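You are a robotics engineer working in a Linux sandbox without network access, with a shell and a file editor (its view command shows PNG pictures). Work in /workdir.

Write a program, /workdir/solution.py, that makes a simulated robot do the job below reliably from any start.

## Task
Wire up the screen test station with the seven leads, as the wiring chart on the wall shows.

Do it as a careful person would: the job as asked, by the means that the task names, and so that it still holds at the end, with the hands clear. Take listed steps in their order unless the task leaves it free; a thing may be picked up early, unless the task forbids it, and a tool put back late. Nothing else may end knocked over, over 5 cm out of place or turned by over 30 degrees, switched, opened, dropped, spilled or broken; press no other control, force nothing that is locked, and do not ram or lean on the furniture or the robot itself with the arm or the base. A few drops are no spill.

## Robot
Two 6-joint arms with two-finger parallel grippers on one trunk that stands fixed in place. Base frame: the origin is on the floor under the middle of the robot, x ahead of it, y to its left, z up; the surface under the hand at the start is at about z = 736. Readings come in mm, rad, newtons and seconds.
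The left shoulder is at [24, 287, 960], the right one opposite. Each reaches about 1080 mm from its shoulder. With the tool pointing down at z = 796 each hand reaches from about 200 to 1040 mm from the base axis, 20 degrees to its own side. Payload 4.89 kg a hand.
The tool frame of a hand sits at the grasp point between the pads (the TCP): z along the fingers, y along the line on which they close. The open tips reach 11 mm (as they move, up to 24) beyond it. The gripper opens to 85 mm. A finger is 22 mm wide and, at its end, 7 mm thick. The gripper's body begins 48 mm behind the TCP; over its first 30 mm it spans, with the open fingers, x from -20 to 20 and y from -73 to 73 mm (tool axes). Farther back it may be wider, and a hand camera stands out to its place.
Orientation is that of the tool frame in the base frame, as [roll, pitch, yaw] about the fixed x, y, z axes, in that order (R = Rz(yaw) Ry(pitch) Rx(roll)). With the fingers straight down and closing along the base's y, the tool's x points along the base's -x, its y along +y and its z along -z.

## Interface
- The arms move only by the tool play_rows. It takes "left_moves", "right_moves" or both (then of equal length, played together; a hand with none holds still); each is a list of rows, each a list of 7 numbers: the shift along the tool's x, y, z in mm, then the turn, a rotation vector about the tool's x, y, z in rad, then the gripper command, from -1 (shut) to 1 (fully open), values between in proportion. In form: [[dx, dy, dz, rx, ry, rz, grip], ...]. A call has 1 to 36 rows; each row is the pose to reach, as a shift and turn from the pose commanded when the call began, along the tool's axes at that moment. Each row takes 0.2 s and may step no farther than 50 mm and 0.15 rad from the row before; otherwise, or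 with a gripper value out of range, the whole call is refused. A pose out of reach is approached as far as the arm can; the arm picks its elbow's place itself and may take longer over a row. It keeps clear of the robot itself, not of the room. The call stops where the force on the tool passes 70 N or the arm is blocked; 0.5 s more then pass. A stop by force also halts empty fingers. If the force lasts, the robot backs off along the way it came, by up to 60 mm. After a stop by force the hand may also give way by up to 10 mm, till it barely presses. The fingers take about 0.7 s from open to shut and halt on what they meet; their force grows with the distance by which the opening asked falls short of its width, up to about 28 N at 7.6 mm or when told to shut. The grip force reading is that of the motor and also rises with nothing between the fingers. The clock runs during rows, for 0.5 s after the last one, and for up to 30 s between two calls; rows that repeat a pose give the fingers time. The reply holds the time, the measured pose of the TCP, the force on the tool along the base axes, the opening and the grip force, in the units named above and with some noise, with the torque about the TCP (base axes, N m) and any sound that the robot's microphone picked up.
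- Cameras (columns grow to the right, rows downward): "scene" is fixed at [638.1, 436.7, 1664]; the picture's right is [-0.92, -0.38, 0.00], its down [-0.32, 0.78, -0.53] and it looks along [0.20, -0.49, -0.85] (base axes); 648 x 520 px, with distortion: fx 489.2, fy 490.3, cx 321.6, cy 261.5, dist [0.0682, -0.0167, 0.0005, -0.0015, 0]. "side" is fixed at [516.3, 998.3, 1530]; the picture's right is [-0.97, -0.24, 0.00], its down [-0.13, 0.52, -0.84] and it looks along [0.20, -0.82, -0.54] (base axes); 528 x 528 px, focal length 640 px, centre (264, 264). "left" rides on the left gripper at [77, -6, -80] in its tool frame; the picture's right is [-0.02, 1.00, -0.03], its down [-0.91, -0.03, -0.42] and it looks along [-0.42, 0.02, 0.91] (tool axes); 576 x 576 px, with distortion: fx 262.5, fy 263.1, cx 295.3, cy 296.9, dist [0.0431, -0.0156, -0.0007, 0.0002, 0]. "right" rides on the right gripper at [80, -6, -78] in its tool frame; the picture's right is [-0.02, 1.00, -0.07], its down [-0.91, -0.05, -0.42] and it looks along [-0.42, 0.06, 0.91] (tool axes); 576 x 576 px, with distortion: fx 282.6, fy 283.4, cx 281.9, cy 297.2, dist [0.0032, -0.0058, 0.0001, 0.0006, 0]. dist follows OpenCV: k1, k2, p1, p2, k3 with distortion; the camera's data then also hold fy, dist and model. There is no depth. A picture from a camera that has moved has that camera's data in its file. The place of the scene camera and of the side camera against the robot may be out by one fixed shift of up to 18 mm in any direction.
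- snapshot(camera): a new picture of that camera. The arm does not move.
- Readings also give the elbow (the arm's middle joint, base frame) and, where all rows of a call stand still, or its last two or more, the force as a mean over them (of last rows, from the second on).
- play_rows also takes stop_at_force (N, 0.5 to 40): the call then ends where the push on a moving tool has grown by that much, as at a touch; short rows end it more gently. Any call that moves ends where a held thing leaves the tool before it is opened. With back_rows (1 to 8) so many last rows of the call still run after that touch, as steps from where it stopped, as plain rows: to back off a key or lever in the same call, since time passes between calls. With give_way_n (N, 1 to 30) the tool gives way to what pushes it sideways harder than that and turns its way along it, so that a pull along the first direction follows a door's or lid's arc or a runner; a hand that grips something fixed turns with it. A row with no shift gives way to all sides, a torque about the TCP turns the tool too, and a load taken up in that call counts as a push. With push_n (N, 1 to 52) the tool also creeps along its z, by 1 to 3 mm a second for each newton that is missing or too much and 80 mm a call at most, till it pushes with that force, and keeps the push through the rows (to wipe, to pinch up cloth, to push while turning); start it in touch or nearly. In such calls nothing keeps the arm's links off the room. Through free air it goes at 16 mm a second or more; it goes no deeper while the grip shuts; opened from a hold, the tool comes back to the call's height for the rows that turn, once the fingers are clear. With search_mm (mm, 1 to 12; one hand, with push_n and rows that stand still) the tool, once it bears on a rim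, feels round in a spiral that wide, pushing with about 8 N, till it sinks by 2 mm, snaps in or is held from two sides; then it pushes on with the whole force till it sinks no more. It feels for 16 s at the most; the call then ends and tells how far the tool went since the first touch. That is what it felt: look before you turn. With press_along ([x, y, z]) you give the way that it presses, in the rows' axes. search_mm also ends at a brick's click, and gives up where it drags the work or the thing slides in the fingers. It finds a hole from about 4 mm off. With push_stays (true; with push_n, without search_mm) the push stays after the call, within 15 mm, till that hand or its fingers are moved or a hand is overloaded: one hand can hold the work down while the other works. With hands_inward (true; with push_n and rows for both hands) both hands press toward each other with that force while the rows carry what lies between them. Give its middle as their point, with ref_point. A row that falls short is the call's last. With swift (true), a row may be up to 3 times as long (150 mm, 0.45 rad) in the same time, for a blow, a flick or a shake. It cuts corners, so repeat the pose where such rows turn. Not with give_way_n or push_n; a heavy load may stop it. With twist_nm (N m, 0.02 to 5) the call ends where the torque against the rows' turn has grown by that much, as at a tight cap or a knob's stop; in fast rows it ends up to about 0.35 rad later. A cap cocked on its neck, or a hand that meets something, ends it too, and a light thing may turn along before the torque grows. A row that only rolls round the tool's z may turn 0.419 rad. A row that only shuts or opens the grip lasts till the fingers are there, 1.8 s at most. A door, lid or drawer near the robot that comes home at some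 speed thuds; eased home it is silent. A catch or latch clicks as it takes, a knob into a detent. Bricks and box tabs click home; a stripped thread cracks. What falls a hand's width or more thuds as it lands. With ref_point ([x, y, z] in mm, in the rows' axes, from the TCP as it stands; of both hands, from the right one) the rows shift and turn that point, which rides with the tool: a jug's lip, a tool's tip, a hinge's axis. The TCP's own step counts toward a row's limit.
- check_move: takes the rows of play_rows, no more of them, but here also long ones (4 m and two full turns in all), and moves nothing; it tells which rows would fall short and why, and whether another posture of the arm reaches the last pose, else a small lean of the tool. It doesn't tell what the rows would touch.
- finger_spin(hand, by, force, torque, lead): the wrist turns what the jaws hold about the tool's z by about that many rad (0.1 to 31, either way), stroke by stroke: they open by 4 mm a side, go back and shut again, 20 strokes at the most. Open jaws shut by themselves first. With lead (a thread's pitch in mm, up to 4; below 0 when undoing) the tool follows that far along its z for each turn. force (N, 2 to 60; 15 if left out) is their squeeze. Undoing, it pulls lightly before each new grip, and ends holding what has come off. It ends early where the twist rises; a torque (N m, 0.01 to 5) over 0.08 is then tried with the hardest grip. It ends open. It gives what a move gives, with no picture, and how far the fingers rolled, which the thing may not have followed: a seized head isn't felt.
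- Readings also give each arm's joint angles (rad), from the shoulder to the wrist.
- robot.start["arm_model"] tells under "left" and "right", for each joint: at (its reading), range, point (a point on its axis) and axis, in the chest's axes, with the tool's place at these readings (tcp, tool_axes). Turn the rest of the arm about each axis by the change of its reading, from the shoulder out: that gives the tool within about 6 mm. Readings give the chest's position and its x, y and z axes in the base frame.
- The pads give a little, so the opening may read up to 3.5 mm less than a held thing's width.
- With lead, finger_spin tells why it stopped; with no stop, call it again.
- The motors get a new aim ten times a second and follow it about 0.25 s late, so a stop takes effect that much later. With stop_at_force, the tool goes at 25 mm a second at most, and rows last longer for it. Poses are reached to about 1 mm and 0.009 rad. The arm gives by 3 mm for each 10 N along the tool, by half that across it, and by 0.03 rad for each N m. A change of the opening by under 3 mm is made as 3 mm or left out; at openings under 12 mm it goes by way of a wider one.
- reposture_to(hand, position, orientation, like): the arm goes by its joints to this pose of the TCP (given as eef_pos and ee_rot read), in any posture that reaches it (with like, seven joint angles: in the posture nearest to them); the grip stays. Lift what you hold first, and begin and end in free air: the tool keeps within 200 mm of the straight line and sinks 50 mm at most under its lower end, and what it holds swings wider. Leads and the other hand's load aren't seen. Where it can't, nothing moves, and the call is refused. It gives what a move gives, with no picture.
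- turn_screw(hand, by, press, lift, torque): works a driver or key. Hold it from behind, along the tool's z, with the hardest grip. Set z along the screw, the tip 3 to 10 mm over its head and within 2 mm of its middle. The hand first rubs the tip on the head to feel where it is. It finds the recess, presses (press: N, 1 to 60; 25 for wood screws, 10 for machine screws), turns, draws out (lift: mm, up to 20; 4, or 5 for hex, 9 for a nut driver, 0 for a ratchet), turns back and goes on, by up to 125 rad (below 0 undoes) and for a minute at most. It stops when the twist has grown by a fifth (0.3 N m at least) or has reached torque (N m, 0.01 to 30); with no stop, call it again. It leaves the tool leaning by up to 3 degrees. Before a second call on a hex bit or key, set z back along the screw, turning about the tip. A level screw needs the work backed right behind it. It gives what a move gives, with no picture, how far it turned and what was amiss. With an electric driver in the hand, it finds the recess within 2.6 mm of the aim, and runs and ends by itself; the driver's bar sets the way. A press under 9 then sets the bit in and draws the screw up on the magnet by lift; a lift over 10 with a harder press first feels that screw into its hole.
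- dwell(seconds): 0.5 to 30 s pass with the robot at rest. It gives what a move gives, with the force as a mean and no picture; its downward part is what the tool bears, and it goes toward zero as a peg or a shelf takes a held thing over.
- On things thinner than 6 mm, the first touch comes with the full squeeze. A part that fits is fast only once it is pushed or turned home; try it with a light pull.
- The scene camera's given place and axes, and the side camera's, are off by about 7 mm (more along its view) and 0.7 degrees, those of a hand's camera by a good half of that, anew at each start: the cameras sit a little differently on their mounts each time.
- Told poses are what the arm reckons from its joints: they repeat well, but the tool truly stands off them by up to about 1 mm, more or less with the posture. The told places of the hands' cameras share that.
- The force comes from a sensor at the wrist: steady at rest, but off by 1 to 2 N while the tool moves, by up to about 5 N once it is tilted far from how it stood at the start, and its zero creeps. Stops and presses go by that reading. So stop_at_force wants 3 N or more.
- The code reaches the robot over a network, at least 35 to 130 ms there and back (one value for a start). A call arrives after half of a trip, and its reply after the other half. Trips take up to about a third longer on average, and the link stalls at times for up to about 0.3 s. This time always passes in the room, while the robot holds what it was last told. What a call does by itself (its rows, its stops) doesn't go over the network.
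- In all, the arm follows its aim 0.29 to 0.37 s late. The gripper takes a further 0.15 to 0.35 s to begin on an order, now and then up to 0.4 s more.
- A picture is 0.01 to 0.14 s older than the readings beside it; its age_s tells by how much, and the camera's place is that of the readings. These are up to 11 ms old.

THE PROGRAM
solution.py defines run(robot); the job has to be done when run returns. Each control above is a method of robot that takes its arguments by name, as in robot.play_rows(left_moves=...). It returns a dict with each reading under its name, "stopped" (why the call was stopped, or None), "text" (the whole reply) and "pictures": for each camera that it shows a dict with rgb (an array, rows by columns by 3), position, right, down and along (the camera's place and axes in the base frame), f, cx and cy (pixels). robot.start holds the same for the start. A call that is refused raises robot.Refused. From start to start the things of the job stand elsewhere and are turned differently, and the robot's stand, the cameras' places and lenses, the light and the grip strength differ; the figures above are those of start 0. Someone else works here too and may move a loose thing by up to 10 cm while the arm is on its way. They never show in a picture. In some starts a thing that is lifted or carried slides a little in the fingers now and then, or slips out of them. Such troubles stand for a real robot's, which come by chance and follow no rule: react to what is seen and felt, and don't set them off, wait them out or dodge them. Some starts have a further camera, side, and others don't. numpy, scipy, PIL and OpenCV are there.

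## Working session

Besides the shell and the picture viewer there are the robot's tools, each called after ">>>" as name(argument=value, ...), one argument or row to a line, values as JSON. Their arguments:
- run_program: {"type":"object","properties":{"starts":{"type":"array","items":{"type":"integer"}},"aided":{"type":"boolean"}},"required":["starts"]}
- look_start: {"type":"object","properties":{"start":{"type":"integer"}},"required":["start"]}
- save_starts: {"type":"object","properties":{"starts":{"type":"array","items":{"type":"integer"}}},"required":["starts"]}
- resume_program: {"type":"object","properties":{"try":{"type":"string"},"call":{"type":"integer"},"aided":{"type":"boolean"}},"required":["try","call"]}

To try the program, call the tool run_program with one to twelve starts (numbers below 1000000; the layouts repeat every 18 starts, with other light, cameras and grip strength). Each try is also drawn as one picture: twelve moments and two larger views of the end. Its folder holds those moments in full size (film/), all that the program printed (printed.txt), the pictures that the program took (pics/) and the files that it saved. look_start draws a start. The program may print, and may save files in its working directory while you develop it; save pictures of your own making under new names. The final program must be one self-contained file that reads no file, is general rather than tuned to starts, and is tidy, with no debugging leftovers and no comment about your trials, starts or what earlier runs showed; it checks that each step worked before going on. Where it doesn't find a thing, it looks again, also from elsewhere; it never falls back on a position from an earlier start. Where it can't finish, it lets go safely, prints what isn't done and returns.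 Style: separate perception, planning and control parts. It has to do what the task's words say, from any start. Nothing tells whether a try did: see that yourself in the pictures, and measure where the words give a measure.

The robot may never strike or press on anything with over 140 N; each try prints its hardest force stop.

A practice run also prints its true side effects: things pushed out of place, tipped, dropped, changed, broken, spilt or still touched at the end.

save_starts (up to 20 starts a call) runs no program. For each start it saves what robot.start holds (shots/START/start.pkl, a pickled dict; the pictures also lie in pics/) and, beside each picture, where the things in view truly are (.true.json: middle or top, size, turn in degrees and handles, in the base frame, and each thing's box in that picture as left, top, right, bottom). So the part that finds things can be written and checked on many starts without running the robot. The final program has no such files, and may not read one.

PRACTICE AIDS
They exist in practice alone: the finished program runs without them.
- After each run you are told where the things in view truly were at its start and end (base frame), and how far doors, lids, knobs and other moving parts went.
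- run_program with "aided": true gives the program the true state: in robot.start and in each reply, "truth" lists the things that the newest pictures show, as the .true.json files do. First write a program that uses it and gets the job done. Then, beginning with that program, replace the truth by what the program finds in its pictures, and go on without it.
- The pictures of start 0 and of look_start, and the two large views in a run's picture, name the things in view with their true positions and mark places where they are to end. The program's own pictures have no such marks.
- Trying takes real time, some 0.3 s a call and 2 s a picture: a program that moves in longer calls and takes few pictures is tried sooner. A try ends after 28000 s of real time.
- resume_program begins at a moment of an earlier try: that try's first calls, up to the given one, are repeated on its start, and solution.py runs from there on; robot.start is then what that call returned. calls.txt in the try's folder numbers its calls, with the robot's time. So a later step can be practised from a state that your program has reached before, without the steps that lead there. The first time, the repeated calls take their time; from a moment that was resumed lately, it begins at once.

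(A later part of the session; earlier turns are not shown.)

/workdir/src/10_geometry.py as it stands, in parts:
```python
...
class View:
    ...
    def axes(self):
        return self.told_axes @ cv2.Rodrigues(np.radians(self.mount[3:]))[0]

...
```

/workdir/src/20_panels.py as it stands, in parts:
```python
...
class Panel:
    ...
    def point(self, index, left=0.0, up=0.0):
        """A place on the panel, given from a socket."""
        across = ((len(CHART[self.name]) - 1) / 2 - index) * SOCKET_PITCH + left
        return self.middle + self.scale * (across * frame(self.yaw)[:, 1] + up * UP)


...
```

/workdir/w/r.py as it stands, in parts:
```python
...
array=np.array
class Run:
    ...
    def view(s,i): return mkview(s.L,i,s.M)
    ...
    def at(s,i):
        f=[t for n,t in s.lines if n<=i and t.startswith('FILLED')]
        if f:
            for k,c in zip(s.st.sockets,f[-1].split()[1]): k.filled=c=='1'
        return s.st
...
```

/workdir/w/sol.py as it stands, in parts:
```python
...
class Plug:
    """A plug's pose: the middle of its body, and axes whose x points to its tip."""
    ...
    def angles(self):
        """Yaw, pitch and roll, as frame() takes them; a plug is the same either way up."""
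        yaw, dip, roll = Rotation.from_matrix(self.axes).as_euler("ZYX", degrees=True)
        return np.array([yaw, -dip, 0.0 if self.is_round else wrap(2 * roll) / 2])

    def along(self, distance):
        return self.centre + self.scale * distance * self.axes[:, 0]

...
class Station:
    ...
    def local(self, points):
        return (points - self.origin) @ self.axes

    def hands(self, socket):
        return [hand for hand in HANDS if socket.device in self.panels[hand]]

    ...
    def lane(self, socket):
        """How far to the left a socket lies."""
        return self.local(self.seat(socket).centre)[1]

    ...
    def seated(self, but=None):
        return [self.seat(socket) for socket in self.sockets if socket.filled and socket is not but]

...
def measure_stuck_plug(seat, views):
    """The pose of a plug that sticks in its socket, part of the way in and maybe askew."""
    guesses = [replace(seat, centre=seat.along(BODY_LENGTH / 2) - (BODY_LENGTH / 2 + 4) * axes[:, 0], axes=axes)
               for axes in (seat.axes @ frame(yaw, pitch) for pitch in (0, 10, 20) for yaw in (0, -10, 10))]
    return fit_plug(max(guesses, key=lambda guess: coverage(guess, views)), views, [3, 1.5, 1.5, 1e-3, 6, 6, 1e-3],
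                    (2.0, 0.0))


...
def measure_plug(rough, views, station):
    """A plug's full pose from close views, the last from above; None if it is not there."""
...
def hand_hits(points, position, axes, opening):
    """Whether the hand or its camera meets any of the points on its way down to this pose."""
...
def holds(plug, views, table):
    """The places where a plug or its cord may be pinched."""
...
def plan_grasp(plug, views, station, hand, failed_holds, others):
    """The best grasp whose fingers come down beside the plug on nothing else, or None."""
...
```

View /workdir/w/o.png

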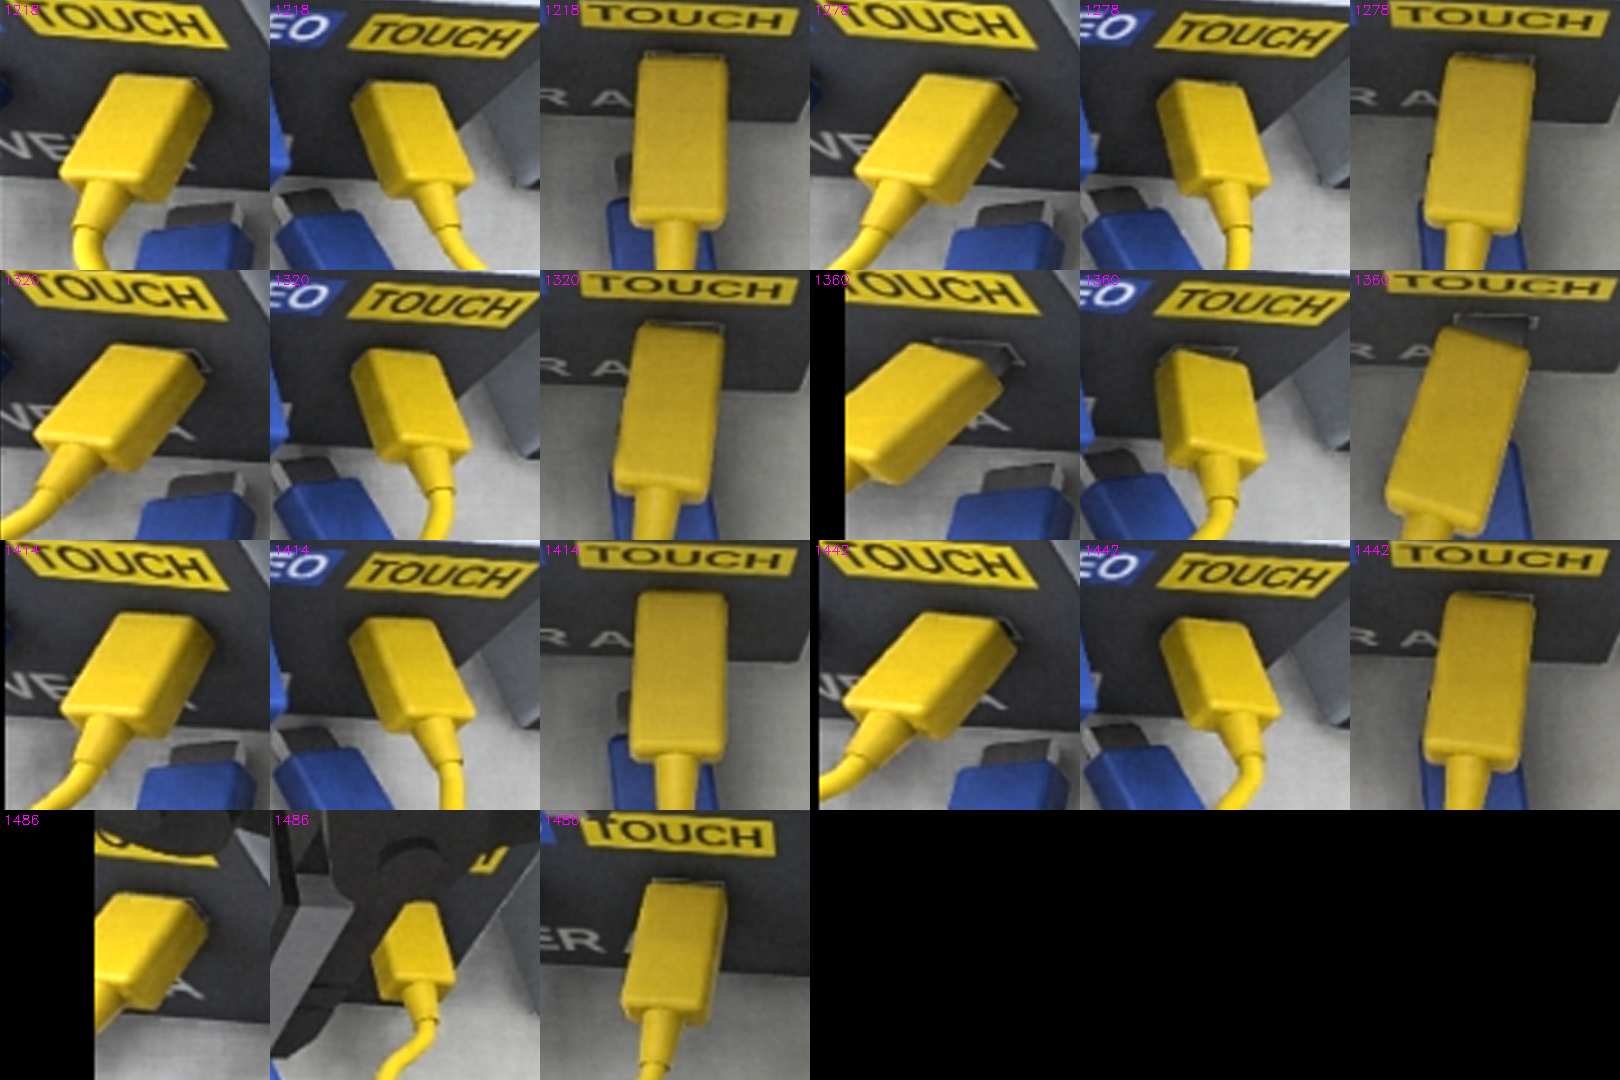

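```bash
cd /workdir/w && cat > t25.py <<'E'
from r import *
sol.print=lambda *a:0
for s in sys.argv[1:]:
    R=Run(s); T={k:[] for k in range(14)}; G={k:[] for k in range(14)}
    prev=-99
    for n,t in R.lines:
        if t.startswith('gaps') and n-prev>14:
            f=[x for m,x in R.lines if m>=n and x.startswith('FILLED')][0].split()[1]
            ks=[k for k in range(14) if f[k]=='1']; g=t.split()[1:]
            if len(ks)==len(g):
                for k,x in zip(ks,g): G[k].append(float(x[2:]))
        if t.startswith('gaps'): prev=n
        if t.startswith(('STEP','! STEP')):
            st=R.at(n); sn=[k for k in R.snaps if k>n][:3]; vs=[R.view(k) for k in sn]; h=R.L[sn[0]][1]['camera']
            u,v_,_=st.local(vs[2].position)
            for k,so in enumerate(st.sockets):
                if so.filled and h in st.hands(so) and abs(st.lane(so)-v_)<85 and u>-110:
                    seat=st.seat(so,h); p=measure_stuck_plug(seat,vs)
                    T[k].append('%d:%.1f(%d,%d)'%(n,(seat.along(13.5)-p.along(13.5))@seat.axes[:,0],*(p.angles-seat.angles)[:2]))
    print(s)
    for k,so in enumerate(R.st.sockets):
        print(' ',so.lead[0][0]+so.device[0],' '.join('%d'%round(10*min(g,9.9)) for g in G[k]),'|',*T[k])
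E
python3 t25.py 17/22 17/29 17/28 | cut -c1-250
```

```text
17/22
  rd 39 -8 -8 -9 -9 -6 -5 -7 -6 -7 -7 -8 -7 -6 -7 -8 -7 -6 -4 -4 -5 -4 -5 -5 -3 -4 | 551:3.8(0,5)
  bd -12 -15 -14 -8 -7 -8 -5 -7 -8 -8 -8 -5 -5 -6 -7 -9 -8 -9 -7 -6 -8 -8 -7 -5 -7 -5 -7 -6 -6 -6 -4 -6 | 252:-0.8(0,1) 324:-0.9(0,2) 419:-0.5(-1,6) 551:-0.8(0,3)
  yd -7 -5 -6 -3 -8 -6 -8 -6 -7 -6 -7 -7 -6 -5 -6 -6 -4 -5 -6 -5 -4 |
  yp -8 -8 -7 -10 -9 -9 -7 -7 -7 -7 -7 -5 -7 -6 -6 -5 -4 -5 -6 -3 | 1038:-0.1(1,2) 1075:-0.1(1,2) 1115:-0.6(0,1) 1167:0.1(1,2)
  bp -8 -6 -6 -5 -6 -5 -7 -5 -6 -6 -6 -6 -5 -3 -1 -4 -3 -4 -2 -3 11 10 -4 -3 -4 -4 -3 -2 -2 -2 -2 -4 -2 | 252:-0.5(0,2) 282:-0.4(0,3) 324:-0.7(0,1) 419:-0.1(1,5) 1038:0.0(0,3) 1075:1.1(-4,6) 1115:0.8(-4,4) 1167:0.0(1,2)
  rp 7 6 7 7 6 7 10 9 11 10 10 7 12 8 7 12 11 12 8 9 10 10 9 13 14 8 11 | 1038:-0.1(0,2) 1075:-0.2(0,2) 1115:-0.3(1,2) 1167:-0.0(2,3)
  rp -1 -1 -4 -1 |
  bp -5 -4 -5 -3 0 -3 -3 |
  yp 0 -2 -2 |
  gp 32 -12 -12 -10 -12 -11 -11 -11 -10 -10 -9 -8 -8 -8 -7 -9 -6 | 909:3.5(0,1) 1327:-0.1(0,2) 1573:-0.6(0,1)
  yd 31 -6 | 1573:3.8(0,0)
  bd 29 -8 -10 -9 -8 -11 -9 -8 -8 -7 -7 -7 -7 -8 -5 | 1003:3.5(0,1) 1327:-0.5(0,3) 1385:-0.4(2,2) 1573:-0.4(2,2)
  rd 39 -14 -13 -14 -16 -12 | 1385:3.5(0,4) 1573:-0.7(-1,0)
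  gl 36 -14 -12 -12 -12 -11 -14 -12 -13 -18 -12 -13 -13 -10 -10 -13 -12 -15 -9 | 811:4.0(0,3) 1385:-0.2(0,1)
17/29
  rd -19 -17 -20 -16 -18 -16 -20 -16 -16 -17 -16 -19 -19 -21 -18 -17 |
  bd -13 -10 -10 -10 -8 -11 -12 -14 -13 -11 |
  yd -8 -7 -5 -7 -4 -4 -5 -3 -4 -5 -7 -6 -5 |
  yp -10 -3 -6 -2 -5 -5 -3 -4 -4 -9 0 -6 |
  bp 1 -1 -2 -1 1 -2 -2 -4 -2 -2 2 |
  rp 50 9 8 7 13 13 9 11 13 11 13 10 10 12 15 | 191:4.0(0,5)
  rp 1 1 3 2 2 -2 2 1 4 |
  bp 3 |
  yp 3 3 4 2 4 3 6 |
  gp 5 4 3 6 7 |
  yd -6 -8 -6 -7 -5 -4 |
  bd -8 -5 |
  rd -14 -14 -13 -14 -15 -16 -12 -10 | 515:-0.4(-2,4) 714:-0.7(0,1)
  gl 36 -2 1 1 | 714:4.4(0,0)
17/28
  rd -15 -16 -14 -14 -17 -18 -16 -17 -15 -14 -16 -17 -16 -19 -16 -15 -17 |
  bd -13 -9 -9 -11 -8 -9 -11 -11 -10 -11 -9 -8 -10 -11 -8 -12 -10 -8 -10 |
  yd -7 -4 -6 -6 -2 -1 -1 -2 -2 -1 -5 -2 0 -2 -2 -2 -4 -4 -3 -4 -6 1 -4 | 244:-0.2(2,5)
  yp -10 -5 -7 -6 -5 -6 -6 -4 -4 -4 -6 -6 -7 -4 -4 -6 -8 -3 -6 -5 -4 -6 | 302:-0.5(0,1)
  bp 41 1 1 3 1 3 5 2 3 2 2 0 3 4 0 3 4 1 2 3 1 | 302:3.7(-2,0) 538:-0.2(0,2)
  rp 7 4 5 9 8 5 7 7 4 8 9 3 7 8 6 6 9 4 | 538:-0.5(0,1)
  rp 45 12 21 19 27 22 22 21 22 21 28 20 18 24 25 20 | 538:3.8(0,1)
  bp 1 1 3 2 3 2 2 |
  yp 3 2 3 2 4 5 4 5 5 4 4 7 6 |
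  gp 1 |
  yd 0 1 1 -2 2 1 2 3 1 2 9 9 | 1060:0.7(0,8)
  bd -4 -6 -5 -4 -5 -5 -3 -4 | 1060:-0.1(1,7)
  rd -13 -14 -13 -13 -12 -8 -3 -6 -4 -5 -4 -4 -5 -6 | 666:0.1(-3,8) 712:-1.0(0,1) 730:0.1(0,2) 748:-1.0(0,1) 876:0.8(1,6) 906:1.1(0,10) 993:0.1(2,3) 1027:1.2(-1,10)
  gl 38 -1 -1 -2 | 993:4.4(0,3) 1027:0.7(1,2)
```

```bash
cd /workdir/w && cat > t26.py <<'E'
from r import *
sol.print=lambda *a:0
out=[]
for s in sys.argv[2:]:
    R=Run(s); S=[(i,n,t) for i,(n,t) in enumerate(R.lines) if t.startswith(('STEP','! STEP'))]+[(len(R.lines),0,'')]
    for (i,n,t),(j,_,_) in zip(S,S[1:]):
        if not t.startswith('STEP'): continue
        T=[x for _,x in R.lines[i:j]]; txt=' '.join(T)
        m=re.match(r"STEP \('(\w+)'.*\[(.*)\] -> .* (\w+)$",t); loc=array(m[2].split(),float); h=m[3]
        if 'deferred' in txt or not any(x.startswith('plug') for x in T): continue
        pl=[x for x in T if x.startswith('plug')][0]
        if loc[0]<-100 and 'missed' not in txt: continue
        st=R.at(n); vs=[R.view(k) for k in [k for k in R.snaps if k>n][:3]]
        plug=measure_plug(Plug(m[1],st.point(*loc),np.eye(3)),vs,st)
        al=float(re.search(r'hold (\S+)',pl)[1])
        g=plan_grasp(plug,vs,st,h,[x.along for x in holds(plug,vs,st.table[h]) if abs(x.along-al)>.6]*50,[])
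        if g is None: print(s,n,'none'); continue
        hit=[d for d in range(23,60,4) if st.seated() and hand_hits(array([p.along(-d) for p in st.seated()]),g.position,g.axes,g.opening)]
        if hit or 'missed' in txt: print(s,n,m[1],loc[:2].round(),round(plug.angles[0]),al,round(g.cost,1),g.entry is not None,'root',hit[:1],[x[:16] for x in T if x.startswith(('! miss','! part','! caught','! carry'))],flush=True)
E
python3 t26.py x 17/16 17/17 17/22 17/23 17/24 > a.txt & python3 t26.py x 17/25 17/26 17/27 17/28 17/29 17/30 > b.txt; wait; cat a.txt b.txt
```

```text
17/16 371 blue [-63.  22.] 44 -3.0 0.0 False root [27] []
17/16 825 yellow [ -21. -343.] 40 -35.5 8.7 True root [31] []
17/16 956 yellow [ -63. -379.] -78 -3.0 2.3 True root [27] []
17/17 1126 yellow [ -62. -323.] -43 -3.0 0.8 True root [47] []
17/22 1038 blue [-37.  74.] 28 -10.0 3.8 True root [31] ['! parting stoppe', "! missed ('blue'"]
17/22 1075 blue [-38.  74.] 29 -6.5 6.6 True root [27] ["! missed ('blue'"]
17/22 1167 blue [-42.  78.] 33 -10.0 4.5 True root [31] ['! carry stopped ', '! carry stopped ', '! caught [ 1.7  ']
17/23 271 red [-53. 226.] 25 -10.0 5.8 True root [39] ["! missed ('red',"]
17/23 300 red [-51. 224.] 24 -10.0 1.5 False root [35] []
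17/23 398 blue [-43. 266.] -16 -3.0 0.8 True root [27] ["! missed ('blue'"]
17/23 430 blue [-21. 273.] -22 -27.5 8.5 True root [27] ['! parting stoppe', "! missed ('blue'", '! caught [-4.8 -']
17/23 460 blue [-22. 274.] -22 -35.5 8.7 True root [35] ['! carry stopped ', '! caught [ 2.3 -']
17/23 498 blue [-12. 361.] 10 5.0 13.3 False root [] ["! missed ('blue'"]
17/23 523 blue [-11. 361.] 10 -10.0 11.3 False root [] ["! missed ('blue'"]
17/23 548 blue [-12. 362.] 10 -6.5 14.6 True root [] ["! missed ('blue'"]
17/23 1006 blue [-70.  30.] 30 -3.0 0.8 True root [51] []
17/24 537 blue [ -42. -138.] -21 -6.5 1.2 True root [27] ["! missed ('blue'"]
17/24 612 blue [ -32. -140.] -10 -10.0 3.0 False root [31] ["! missed ('blue'", '! caught [ 0.3 -']
17/24 641 blue [ -32. -140.] -10 -6.5 2.6 False root [27] ["! missed ('blue'", '! caught [-1.2  ']
17/24 670 blue [ -31. -140.] -10 -10.0 3.2 True root [27] []
17/25 559 blue [-81.  29.] -54 -3.0 0.8 True root [43] []
17/26 570 blue [-78. 318.] 63 -10.0 2.3 False root [51] []
17/26 616 blue [-53. 289.] 73 -35.5 8.9 True root [35] ["! missed ('blue'"]
17/26 644 blue [-28. 264.] 64 -43.5 9.0 True root [35] ["! missed ('blue'"]
17/26 678 blue [-20. 275.] 16 -27.5 8.7 True root [27] ['! parting stoppe', "! missed ('blue'", '! caught [-1.9  ']
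17/26 707 blue [-20. 271.] 22 -35.5 9.0 True root [35] ["! missed ('blue'", '! caught [-3.9  ']
17/26 822 blue [-12. 263.] -109 -139.5 136.7 False root [35] ["! missed ('blue'"]
17/26 859 blue [-12. 263.] 71 -139.5 11.3 True root [51] ["! missed ('blue'"]
17/26 1110 yellow [ -87. -392.] -69 -3.0 0.0 False root [55] []
17/26 1169 blue [-12. 263.] 71 -139.5 11.3 True root [59] ['! carry stopped ', '! caught [ 3.1 -']
17/26 1218 blue [-28. 201.] 12 -10.0 3.2 True root [27] ['! parting stoppe', "! missed ('blue'", '! caught [-3.1 -']
17/26 1248 blue [-28. 202.] 12 -6.5 2.8 True root [27] ['! parting stoppe', "! missed ('blue'", '! caught [-2.  -']
17/26 1278 blue [-27. 201.] 12 -6.5 2.8 True root [27] ['! parting stoppe', "! missed ('blue'", '! caught [-5.5 -']
17/26 1320 blue [-27. 201.] 12 -10.0 3.2 True root [27] ["! missed ('blue'"]
17/26 1414 blue [-28. 201.] 12 -10.0 3.2 True root [27] ["! missed ('blue'"]
17/26 1442 blue [-28. 201.] 11 -27.5 8.5 True root [31] []
17/28 748 green [ -22. -301.] -23 -67.5 9.8 True root [] ["! missed ('green"]
17/28 1027 green [ -54. -358.] -41 -3.0 0.0 False root [39] ['! carry stopped ', '! carry stopped ']
17/28 1060 green [ -58. -190.] -23 -6.5 8.5 True root [47] []
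17/29 323 blue [-81. 298.] 63 -3.0 0.9 True root [47] []
17/30 240 blue [-25. 274.] -12 -3.0 3.7 True root [] ["! missed ('blue'"]
17/30 478 red [-48. 194.] 13 -3.0 0.8 True root [39] []
```

```bash
cd /workdir/w && cat > hist.py <<'E'
import sys,re
def hist(s,key):
    a,b=s.split('/'); last=None; out=[]; step=''
    for l in open(f'/workdir/runs/{int(a):03d}_start{b}/debug.txt'):
        m=re.match(r'\[(\d+) \d+s\] (.*)',l)
        if not m: continue
        t=m[2]
        if t.startswith('STEP'): q=re.match(r"STEP \('(\w)\w+', '(\w).*-> (\w)",t); step+=' %s:%s%s>%s'%(m[1],q[1],q[2],q[3])
        if t.startswith('deferred'): step+='(def)'
        if t.startswith('survey'):
            P=[tuple(map(int,x)) for x in re.findall(key+r'\((-?\d+),(-?\d+),(-?\d+)\|',t)]
            if last is None or len(P)!=len(last) or any(abs(p[0]-q[0])+abs(p[1]-q[1])>9 for p,q in zip(P,last)):
                out.append(step+' '+''.join('(%d,%d,%d)'%p for p in P)); last=P; step=''
    print(s,key,*out)
for a in sys.argv[1:]: hist(*a.split(':'))
E
python3 hist.py 17/22:bB 17/23:bA 17/23:rA 17/24:bB 17/28:gm 17/30:bA 17/16:yB 17/22:bA| cut -c1-600; grep '] order' ../runs/017_start26/debug.txt | head -8
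```

```text
17/22 bB  (-58,-26,-22)(-81,-65,-22)  111:bA>p 183:bA>d 252:rA>d(def) 282:rA>p(def) 324:rA>d 377:rA>d(def) 419:rA>p 490:rA>d 585:yA>d(def) 603:yA>p(def) 621:yA>d 654:yA>d 700:yA>p (-56,-26,-37)(-89,-52,-52)  750:gm>l 848:gm>p 946:bB>d (-32,69,22)  (-37,74,29)  1038:bB>p 1075:bB>p 1167:bB>p (-122,71,67)  1208:bB>p (-133,43,75)  1249:bB>p (-90,-57,37)  1281:bB>p 
17/23 bA  (-62,250,-37)(-99,238,0)  85:yA>d 131:yA>p 176:rA>p 271:rA>d 300:rA>d 349:bA>p (-42,265,-14)  398:bA>d (-20,273,-22)  430:bA>d 460:bA>d (-11,360,7)  498:bA>d 523:bA>d 548:bA>d 576:gm>p 626:gm>l 679:yB>p(def) 697:yB>d 746:yB>p 791:bB>d(def) 809:bB>p(def) 827:bB>d 859:rB>d 907:rB>p 958:bB>d 1006:bB>p 1055:bA>d 
17/23 rA  (-56,225,14)(-27,167,29)  85:yA>d 131:yA>p 176:rA>p (-54,224,22)  271:rA>d 300:rA>d 
17/24 bB  (-71,-25,22)(-43,-137,-22)  87:rA>d 167:rA>p 214:bA>p 260:bA>d 309:yA>d 355:yA>p 401:gm>p(def) 419:gm>l(def) 437:gm>p 489:gm>l 537:bB>d 565:bB>p (-32,-139,-7)  612:bB>d 641:bB>d 670:bB>d 
17/28 gm  (-72,-221,-7)(-81,-267,-7)  85:yA>d(def) 103:yA>p(def) 121:yA>d 153:yA>d 199:yA>p 244:bA>p 336:bA>d 381:rA>p 432:rA>d 481:rB>p 573:rB>d (-22,-300,-22)(-58,-294,-14)  620:yB>p 666:yB>d 712:gm>p(def) 730:gm>l(def) 748:gm>p (-40,-359,-37)(-53,-363,-37)  781:bB>d 829:bB>p 876:gm>p(def) 906:gm>l (-56,-351,-45)(-116,-345,-37)  935:gm>l (-53,-357,-37)  1027:gm>p (-58,-190,-22)  1060:gm>p 
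17/30 bA  (-24,273,-14)(-51,253,-37)  85:yA>d 177:yA>p 222:bA>p(def) 240:bA>d (-25,273,-14)(-44,246,-29)  268:bA>p (-43,268,14)  364:bA>d 
17/16 yB  (-21,-343,37)(-9,-426,-37)  88:rB>d 135:rB>p 186:gm>l 220:gm>p 270:gm>l 305:gm>l 353:bB>d(def) 371:bB>p 417:bB>d 464:rA>p 557:rA>d 603:yA>d 649:yA>p 695:bA>p 744:bA>d 789:yB>p(def) 807:yB>d(def) 825:yB>p (-92,-346,37)(-18,-430,-7)  857:yB>p (-62,-380,-75)  956:yB>d 
17/22 bA  (-23,261,0)(-80,289,-45)  111:bA>p (-91,291,-7)  183:bA>d 
[86 124s] order ['yA', 'gm', 'bB', 'rA', 'bA', 'rB', 'yB'] [('rbA', 0.5), ('yrA', 0.7), ('brB', 1.1), ('gyB', 0.9)]
[132 188s] order ['yA'] []
[222 325s] order ['bA', 'gm', 'bB', 'rA', 'rB', 'yB'] [('brB', 1.1), ('gyB', 0.8)]
[240 353s] order ['gm', 'bB', 'rA', 'bA', 'rB', 'yB'] [('rbA', 0.5), ('brB', 1.1), ('gyB', 0.9)]
[288 428s] order ['gm'] []
[336 501s] order ['bB', 'rA', 'bA', 'rB', 'yB'] [('rbA', 0.5), ('brB', 1.1)]
[383 574s] order ['bB'] []
[475 708s] order ['rA', 'bA', 'rB', 'yB'] [('rbA', 0.5)]
```

```bash
cd /workdir/w && awk -F'[][ ]' '($2>=460 && $2<=576) || ($2>=1055 && $2<=1075)' ../runs/017_start23/debug.txt | grep -v 'FILLED\|survey\|gaps\|order\|push' | cut -c1-200; awk -F'[][ ]' '($2>=240 && $2<=266)' ../runs/017_start30/debug.txt | grep -v 'FILLED\|survey\|gaps\|order' | cut -c1-200; python3 r.py i 17/23 467 471 505 507 1062 1064
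```

```text
[460 682s] STEP ('blue', 'A') [-22.  274.2   7. ] -> driver A left
[466 694s] guess 1 [(6.6, -3, 0.91)]
[466 694s] grasps False -27:38.5/12.5 -35:30.8/8.7 -43:44.8/16.8 -51:86.6/36.7 -59:139.2/44.9 -67:166.6/59.0 -75:166.8/51.2 -83:167.0/81.3 -91:167.2/149.4 -99:167.4/199.5 -107:167.6/317.9 -115:167.8/3
[466 694s] plug [-21.8 274.6   6.6] [-21.5   1.2  -2.9] 0.91 hold -35.5 False 8.7 [  0.  -20.   -8.2]
[468 696s] settle blue dz -0.17 [-21.7   1.4  -3.5] 0.958 0.9
[470 703s] parted [  0.  -20.   -8.2] [ 0.  -3.6 -0.5]
[471 703s] drift [ 0.  1. -0.] 0
[472 704s] down [-0.6  0.2 -0.3] [-0.4 -2.9  0.5] opening 14.4/15.0
[473 706s] held [-33.7  -7.6  22.7] width 3.2/18.5 False
[474 711s] park [-94.  309.2   3. ] 23.175198 27.968998 0 0.0
[475 713s]    >> stopped in row 3 (left hand): the force on the tool changed by as much as was asked; the commanded pose now lies on the row's line, as far along as the tool got [ 2.4 -1.7 -1.9] None
[475 713s] ! carry stopped row 3 (left hand): the force on the tool changed by as much [ 2.4 -1.7 -1.9] 3.2
[479 721s]    >> stopped in row 5 (left hand): the force on the tool changed by as much as was asked; the commanded pose now lies on the row's line, as far along as the tool got [ 2.3 -3.2 -1.7] None
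[479 721s] ! caught [ 2.3 -3.2 -1.7] [699.6 328.  813.1]
[498 747s] STEP ('blue', 'A') [-11.8 360.7   7. ] -> driver A left
[504 758s] guess 2 [(9.6, 40, 0.6), (9.7, 40, 0.6), (9.7, 40, 0.59), (7.5, -39, 0.51), (9.7, 51, 0.51)]
[504 758s] grasps False -3:29.8/24.7 -6:21.1/17.5 -10:14.9/14.3 5:12.6/99.0 13:18.7/99.0 -67:122.3/87.6 -75:146.6/134.1 -83:155.3/163.3 -91:157.0/153.5 -99:158.2/168.6 -107:159.1/179.0 -115:159.1/166.
[504 758s] plug [-13.4 360.5   9.6] [ 9.8  5.7 40.2] 0.6 hold 5 False 12.6 None
[506 763s] settle blue dz 2.60 [ 9.8  5.5 38.6] 0.954 0.59
[507 766s]    >> stopped in row 10 (left hand): the force on the tool changed by as much as was asked; the commanded pose now lies on the row's line, as far along as the tool got [-0.9  0.8  2. ] None
[507 766s] down [  0.1   0.3 -19.7] [-0.9  0.8  2. ] opening 24.0/23.9
[507 766s] ! missed ('blue', 'A') 5 24.0
[523 789s] STEP ('blue', 'A') [-11.4 360.9   7. ] -> driver A left
[529 801s] guess 2 [(9.6, 41, 0.57), (9.1, 36, 0.58), (9.7, 41, 0.56), (7.1, -39, 0.55), (9.4, 51, 0.48)]
[529 801s] grasps False -3:26.8/21.1 -6:19.6/17.5 -10:14.2/14.3 5:15.9/99.0 13:15.1/99.0 -67:131.8/90.7 -75:154.4/169.7 -83:157.5/192.0 -91:158.0/168.6 -99:157.9/169.5 -107:158.4/149.8 -115:159.3/146.
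[529 801s] plug [-13.2 360.5   9.6] [ 9.6  6.6 40.5] 0.57 hold -10 False 14.2 None
[531 807s] settle blue dz 2.13 [ 9.5  6.  40.6] 0.954 0.6
[532 809s]    >> stopped in row 10 (left hand): the force on the tool changed by as much as was asked; the commanded pose now lies on the row's line, as far along as the tool got [-0.4  0.2 -1.1] None
[532 809s] down [ -0.3   0.6 -22.4] [-0.4  0.2 -1.1] opening 26.9/26.5
[532 809s] ! missed ('blue', 'A') -10 26.9
[548 834s] STEP ('blue', 'A') [-11.6 361.5   7. ] -> driver A left
[554 846s] guess 2 [(9.8, 41, 0.58), (9.7, 41, 0.59), (9.9, 41, 0.57), (7.3, -39, 0.56), (9.7, 50, 0.47)]
[554 846s] grasps False -3:26.8/22.5 -6:16.7/14.6 -10:17.5/17.6 5:18.8/99.0 13:18.7/99.0 -67:125.0/95.5 -75:147.8/133.2 -83:155.3/163.3 -91:157.7/151.6 -99:158.4/171.2 -107:158.4/174.1 -115:158.6/164.
[554 846s] plug [-13.3 360.5   9.8] [ 9.6  6.7 40.8] 0.58 hold -6.5 False 14.6 [  0.  -20.  -21.5]
[556 851s] settle blue dz 2.28 [ 9.5  6.3 40.4] 0.954 0.58
[558 857s] parted [  0.  -20.  -21.5] [-0.2 -2.2 -1.8]
[559 857s] drift [0. 0. 0.] 0
[560 858s]    >> stopped in row 4 (left hand): the force on the tool changed by as much as was asked; the commanded pose now lies on the row's line, as far along as the tool got [ 1.6 -2.4  0.1] None
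[560 858s] down [ -0.6  -0.7 -16.7] [ 1.6 -2.4  0.1] opening 26.9/26.5
[560 858s] ! missed ('blue', 'A') -6.5 26.9
[576 882s] STEP ('green', 'meter') [ -86.2 -229.8    7. ] -> pattern generator right
[1055 1619s] STEP ('blue', 'A') [-12.5 361.    7. ] -> driver A left
[1061 1630s] guess 2 [(7.1, 3, 0.92)]
[1061 1630s] grasps False -3:6.2/6.3 -6:5.9/6.7 -10:4.9/5.7 5:26.9/99.0 13:18.1/99.0 -27:11.7/12.5 -35:10.0/8.7 -43:29.3/8.9 -51:68.9/9.5 -59:103.4/22.0 -67:132.8/86.3 -75:158.3/160.2 -83:166.5/133.4 
[1061 1630s] plug [-12.9 361.2   7.1] [10.9  0.9  3.4] 0.92 hold -10 True 4.9 None
[1063 1633s] settle blue dz 0.16 [11.   0.7  3.2] 0.957 0.92
[1064 1636s] down [-0.  -0.5 -0.1] [ 0.2 -1.7  0.2] opening 25.6/25.9
[1065 1638s] held [-9.3  0.4 23.9] width 18.9/18.5 True
[1069 1651s] inhand [ 0.2  1.2 -0.1] 0.85 [ 1.5  0.4 -0.3] 0.64 18.9
[240 372s] STEP ('blue', 'A') [-25.2 273.6   7. ] -> driver A left
[246 384s] guess 2 [(7.3, 2, 0.92)]
[246 384s] grasps False -3:5.0/3.7 -6:10.6/6.5 -10:19.0/12.7 5:8.5/9.5 13:43.6/99.0 -27:20.0/16.0 -35:33.4/19.2 -43:50.3/26.7 -51:56.5/31.5 -59:66.9/33.9 -67:92.4/43.6 -75:126.7/73.7 -83:153.1/117.1 -
[246 384s] plug [-26.6 274.9   7.3] [-12.3   0.3   2.3] 0.92 hold -3 True 3.7 [  0.   18.  -12.3]
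[248 387s] settle blue dz 0.65 [-12.3   0.8   2.1] 0.953 0.93
[250 393s] parted [  0.   18.  -12.3] [ 1.5 -0.1  0. ]
[251 393s] drift [0. 0. 0.] 0
[252 395s]    >> stopped in row 3 (left hand): the force on the tool changed by as much as was asked; the commanded pose now lies on the row's line, as far along as the tool got [ 1.6 -0.3 -0.3] None
[252 395s] down [-0.5 -0.1 -8.4] [ 1.6 -0.3 -0.3] opening 22.9/23.1
[252 395s] ! missed ('blue', 'A') -3 22.9
```

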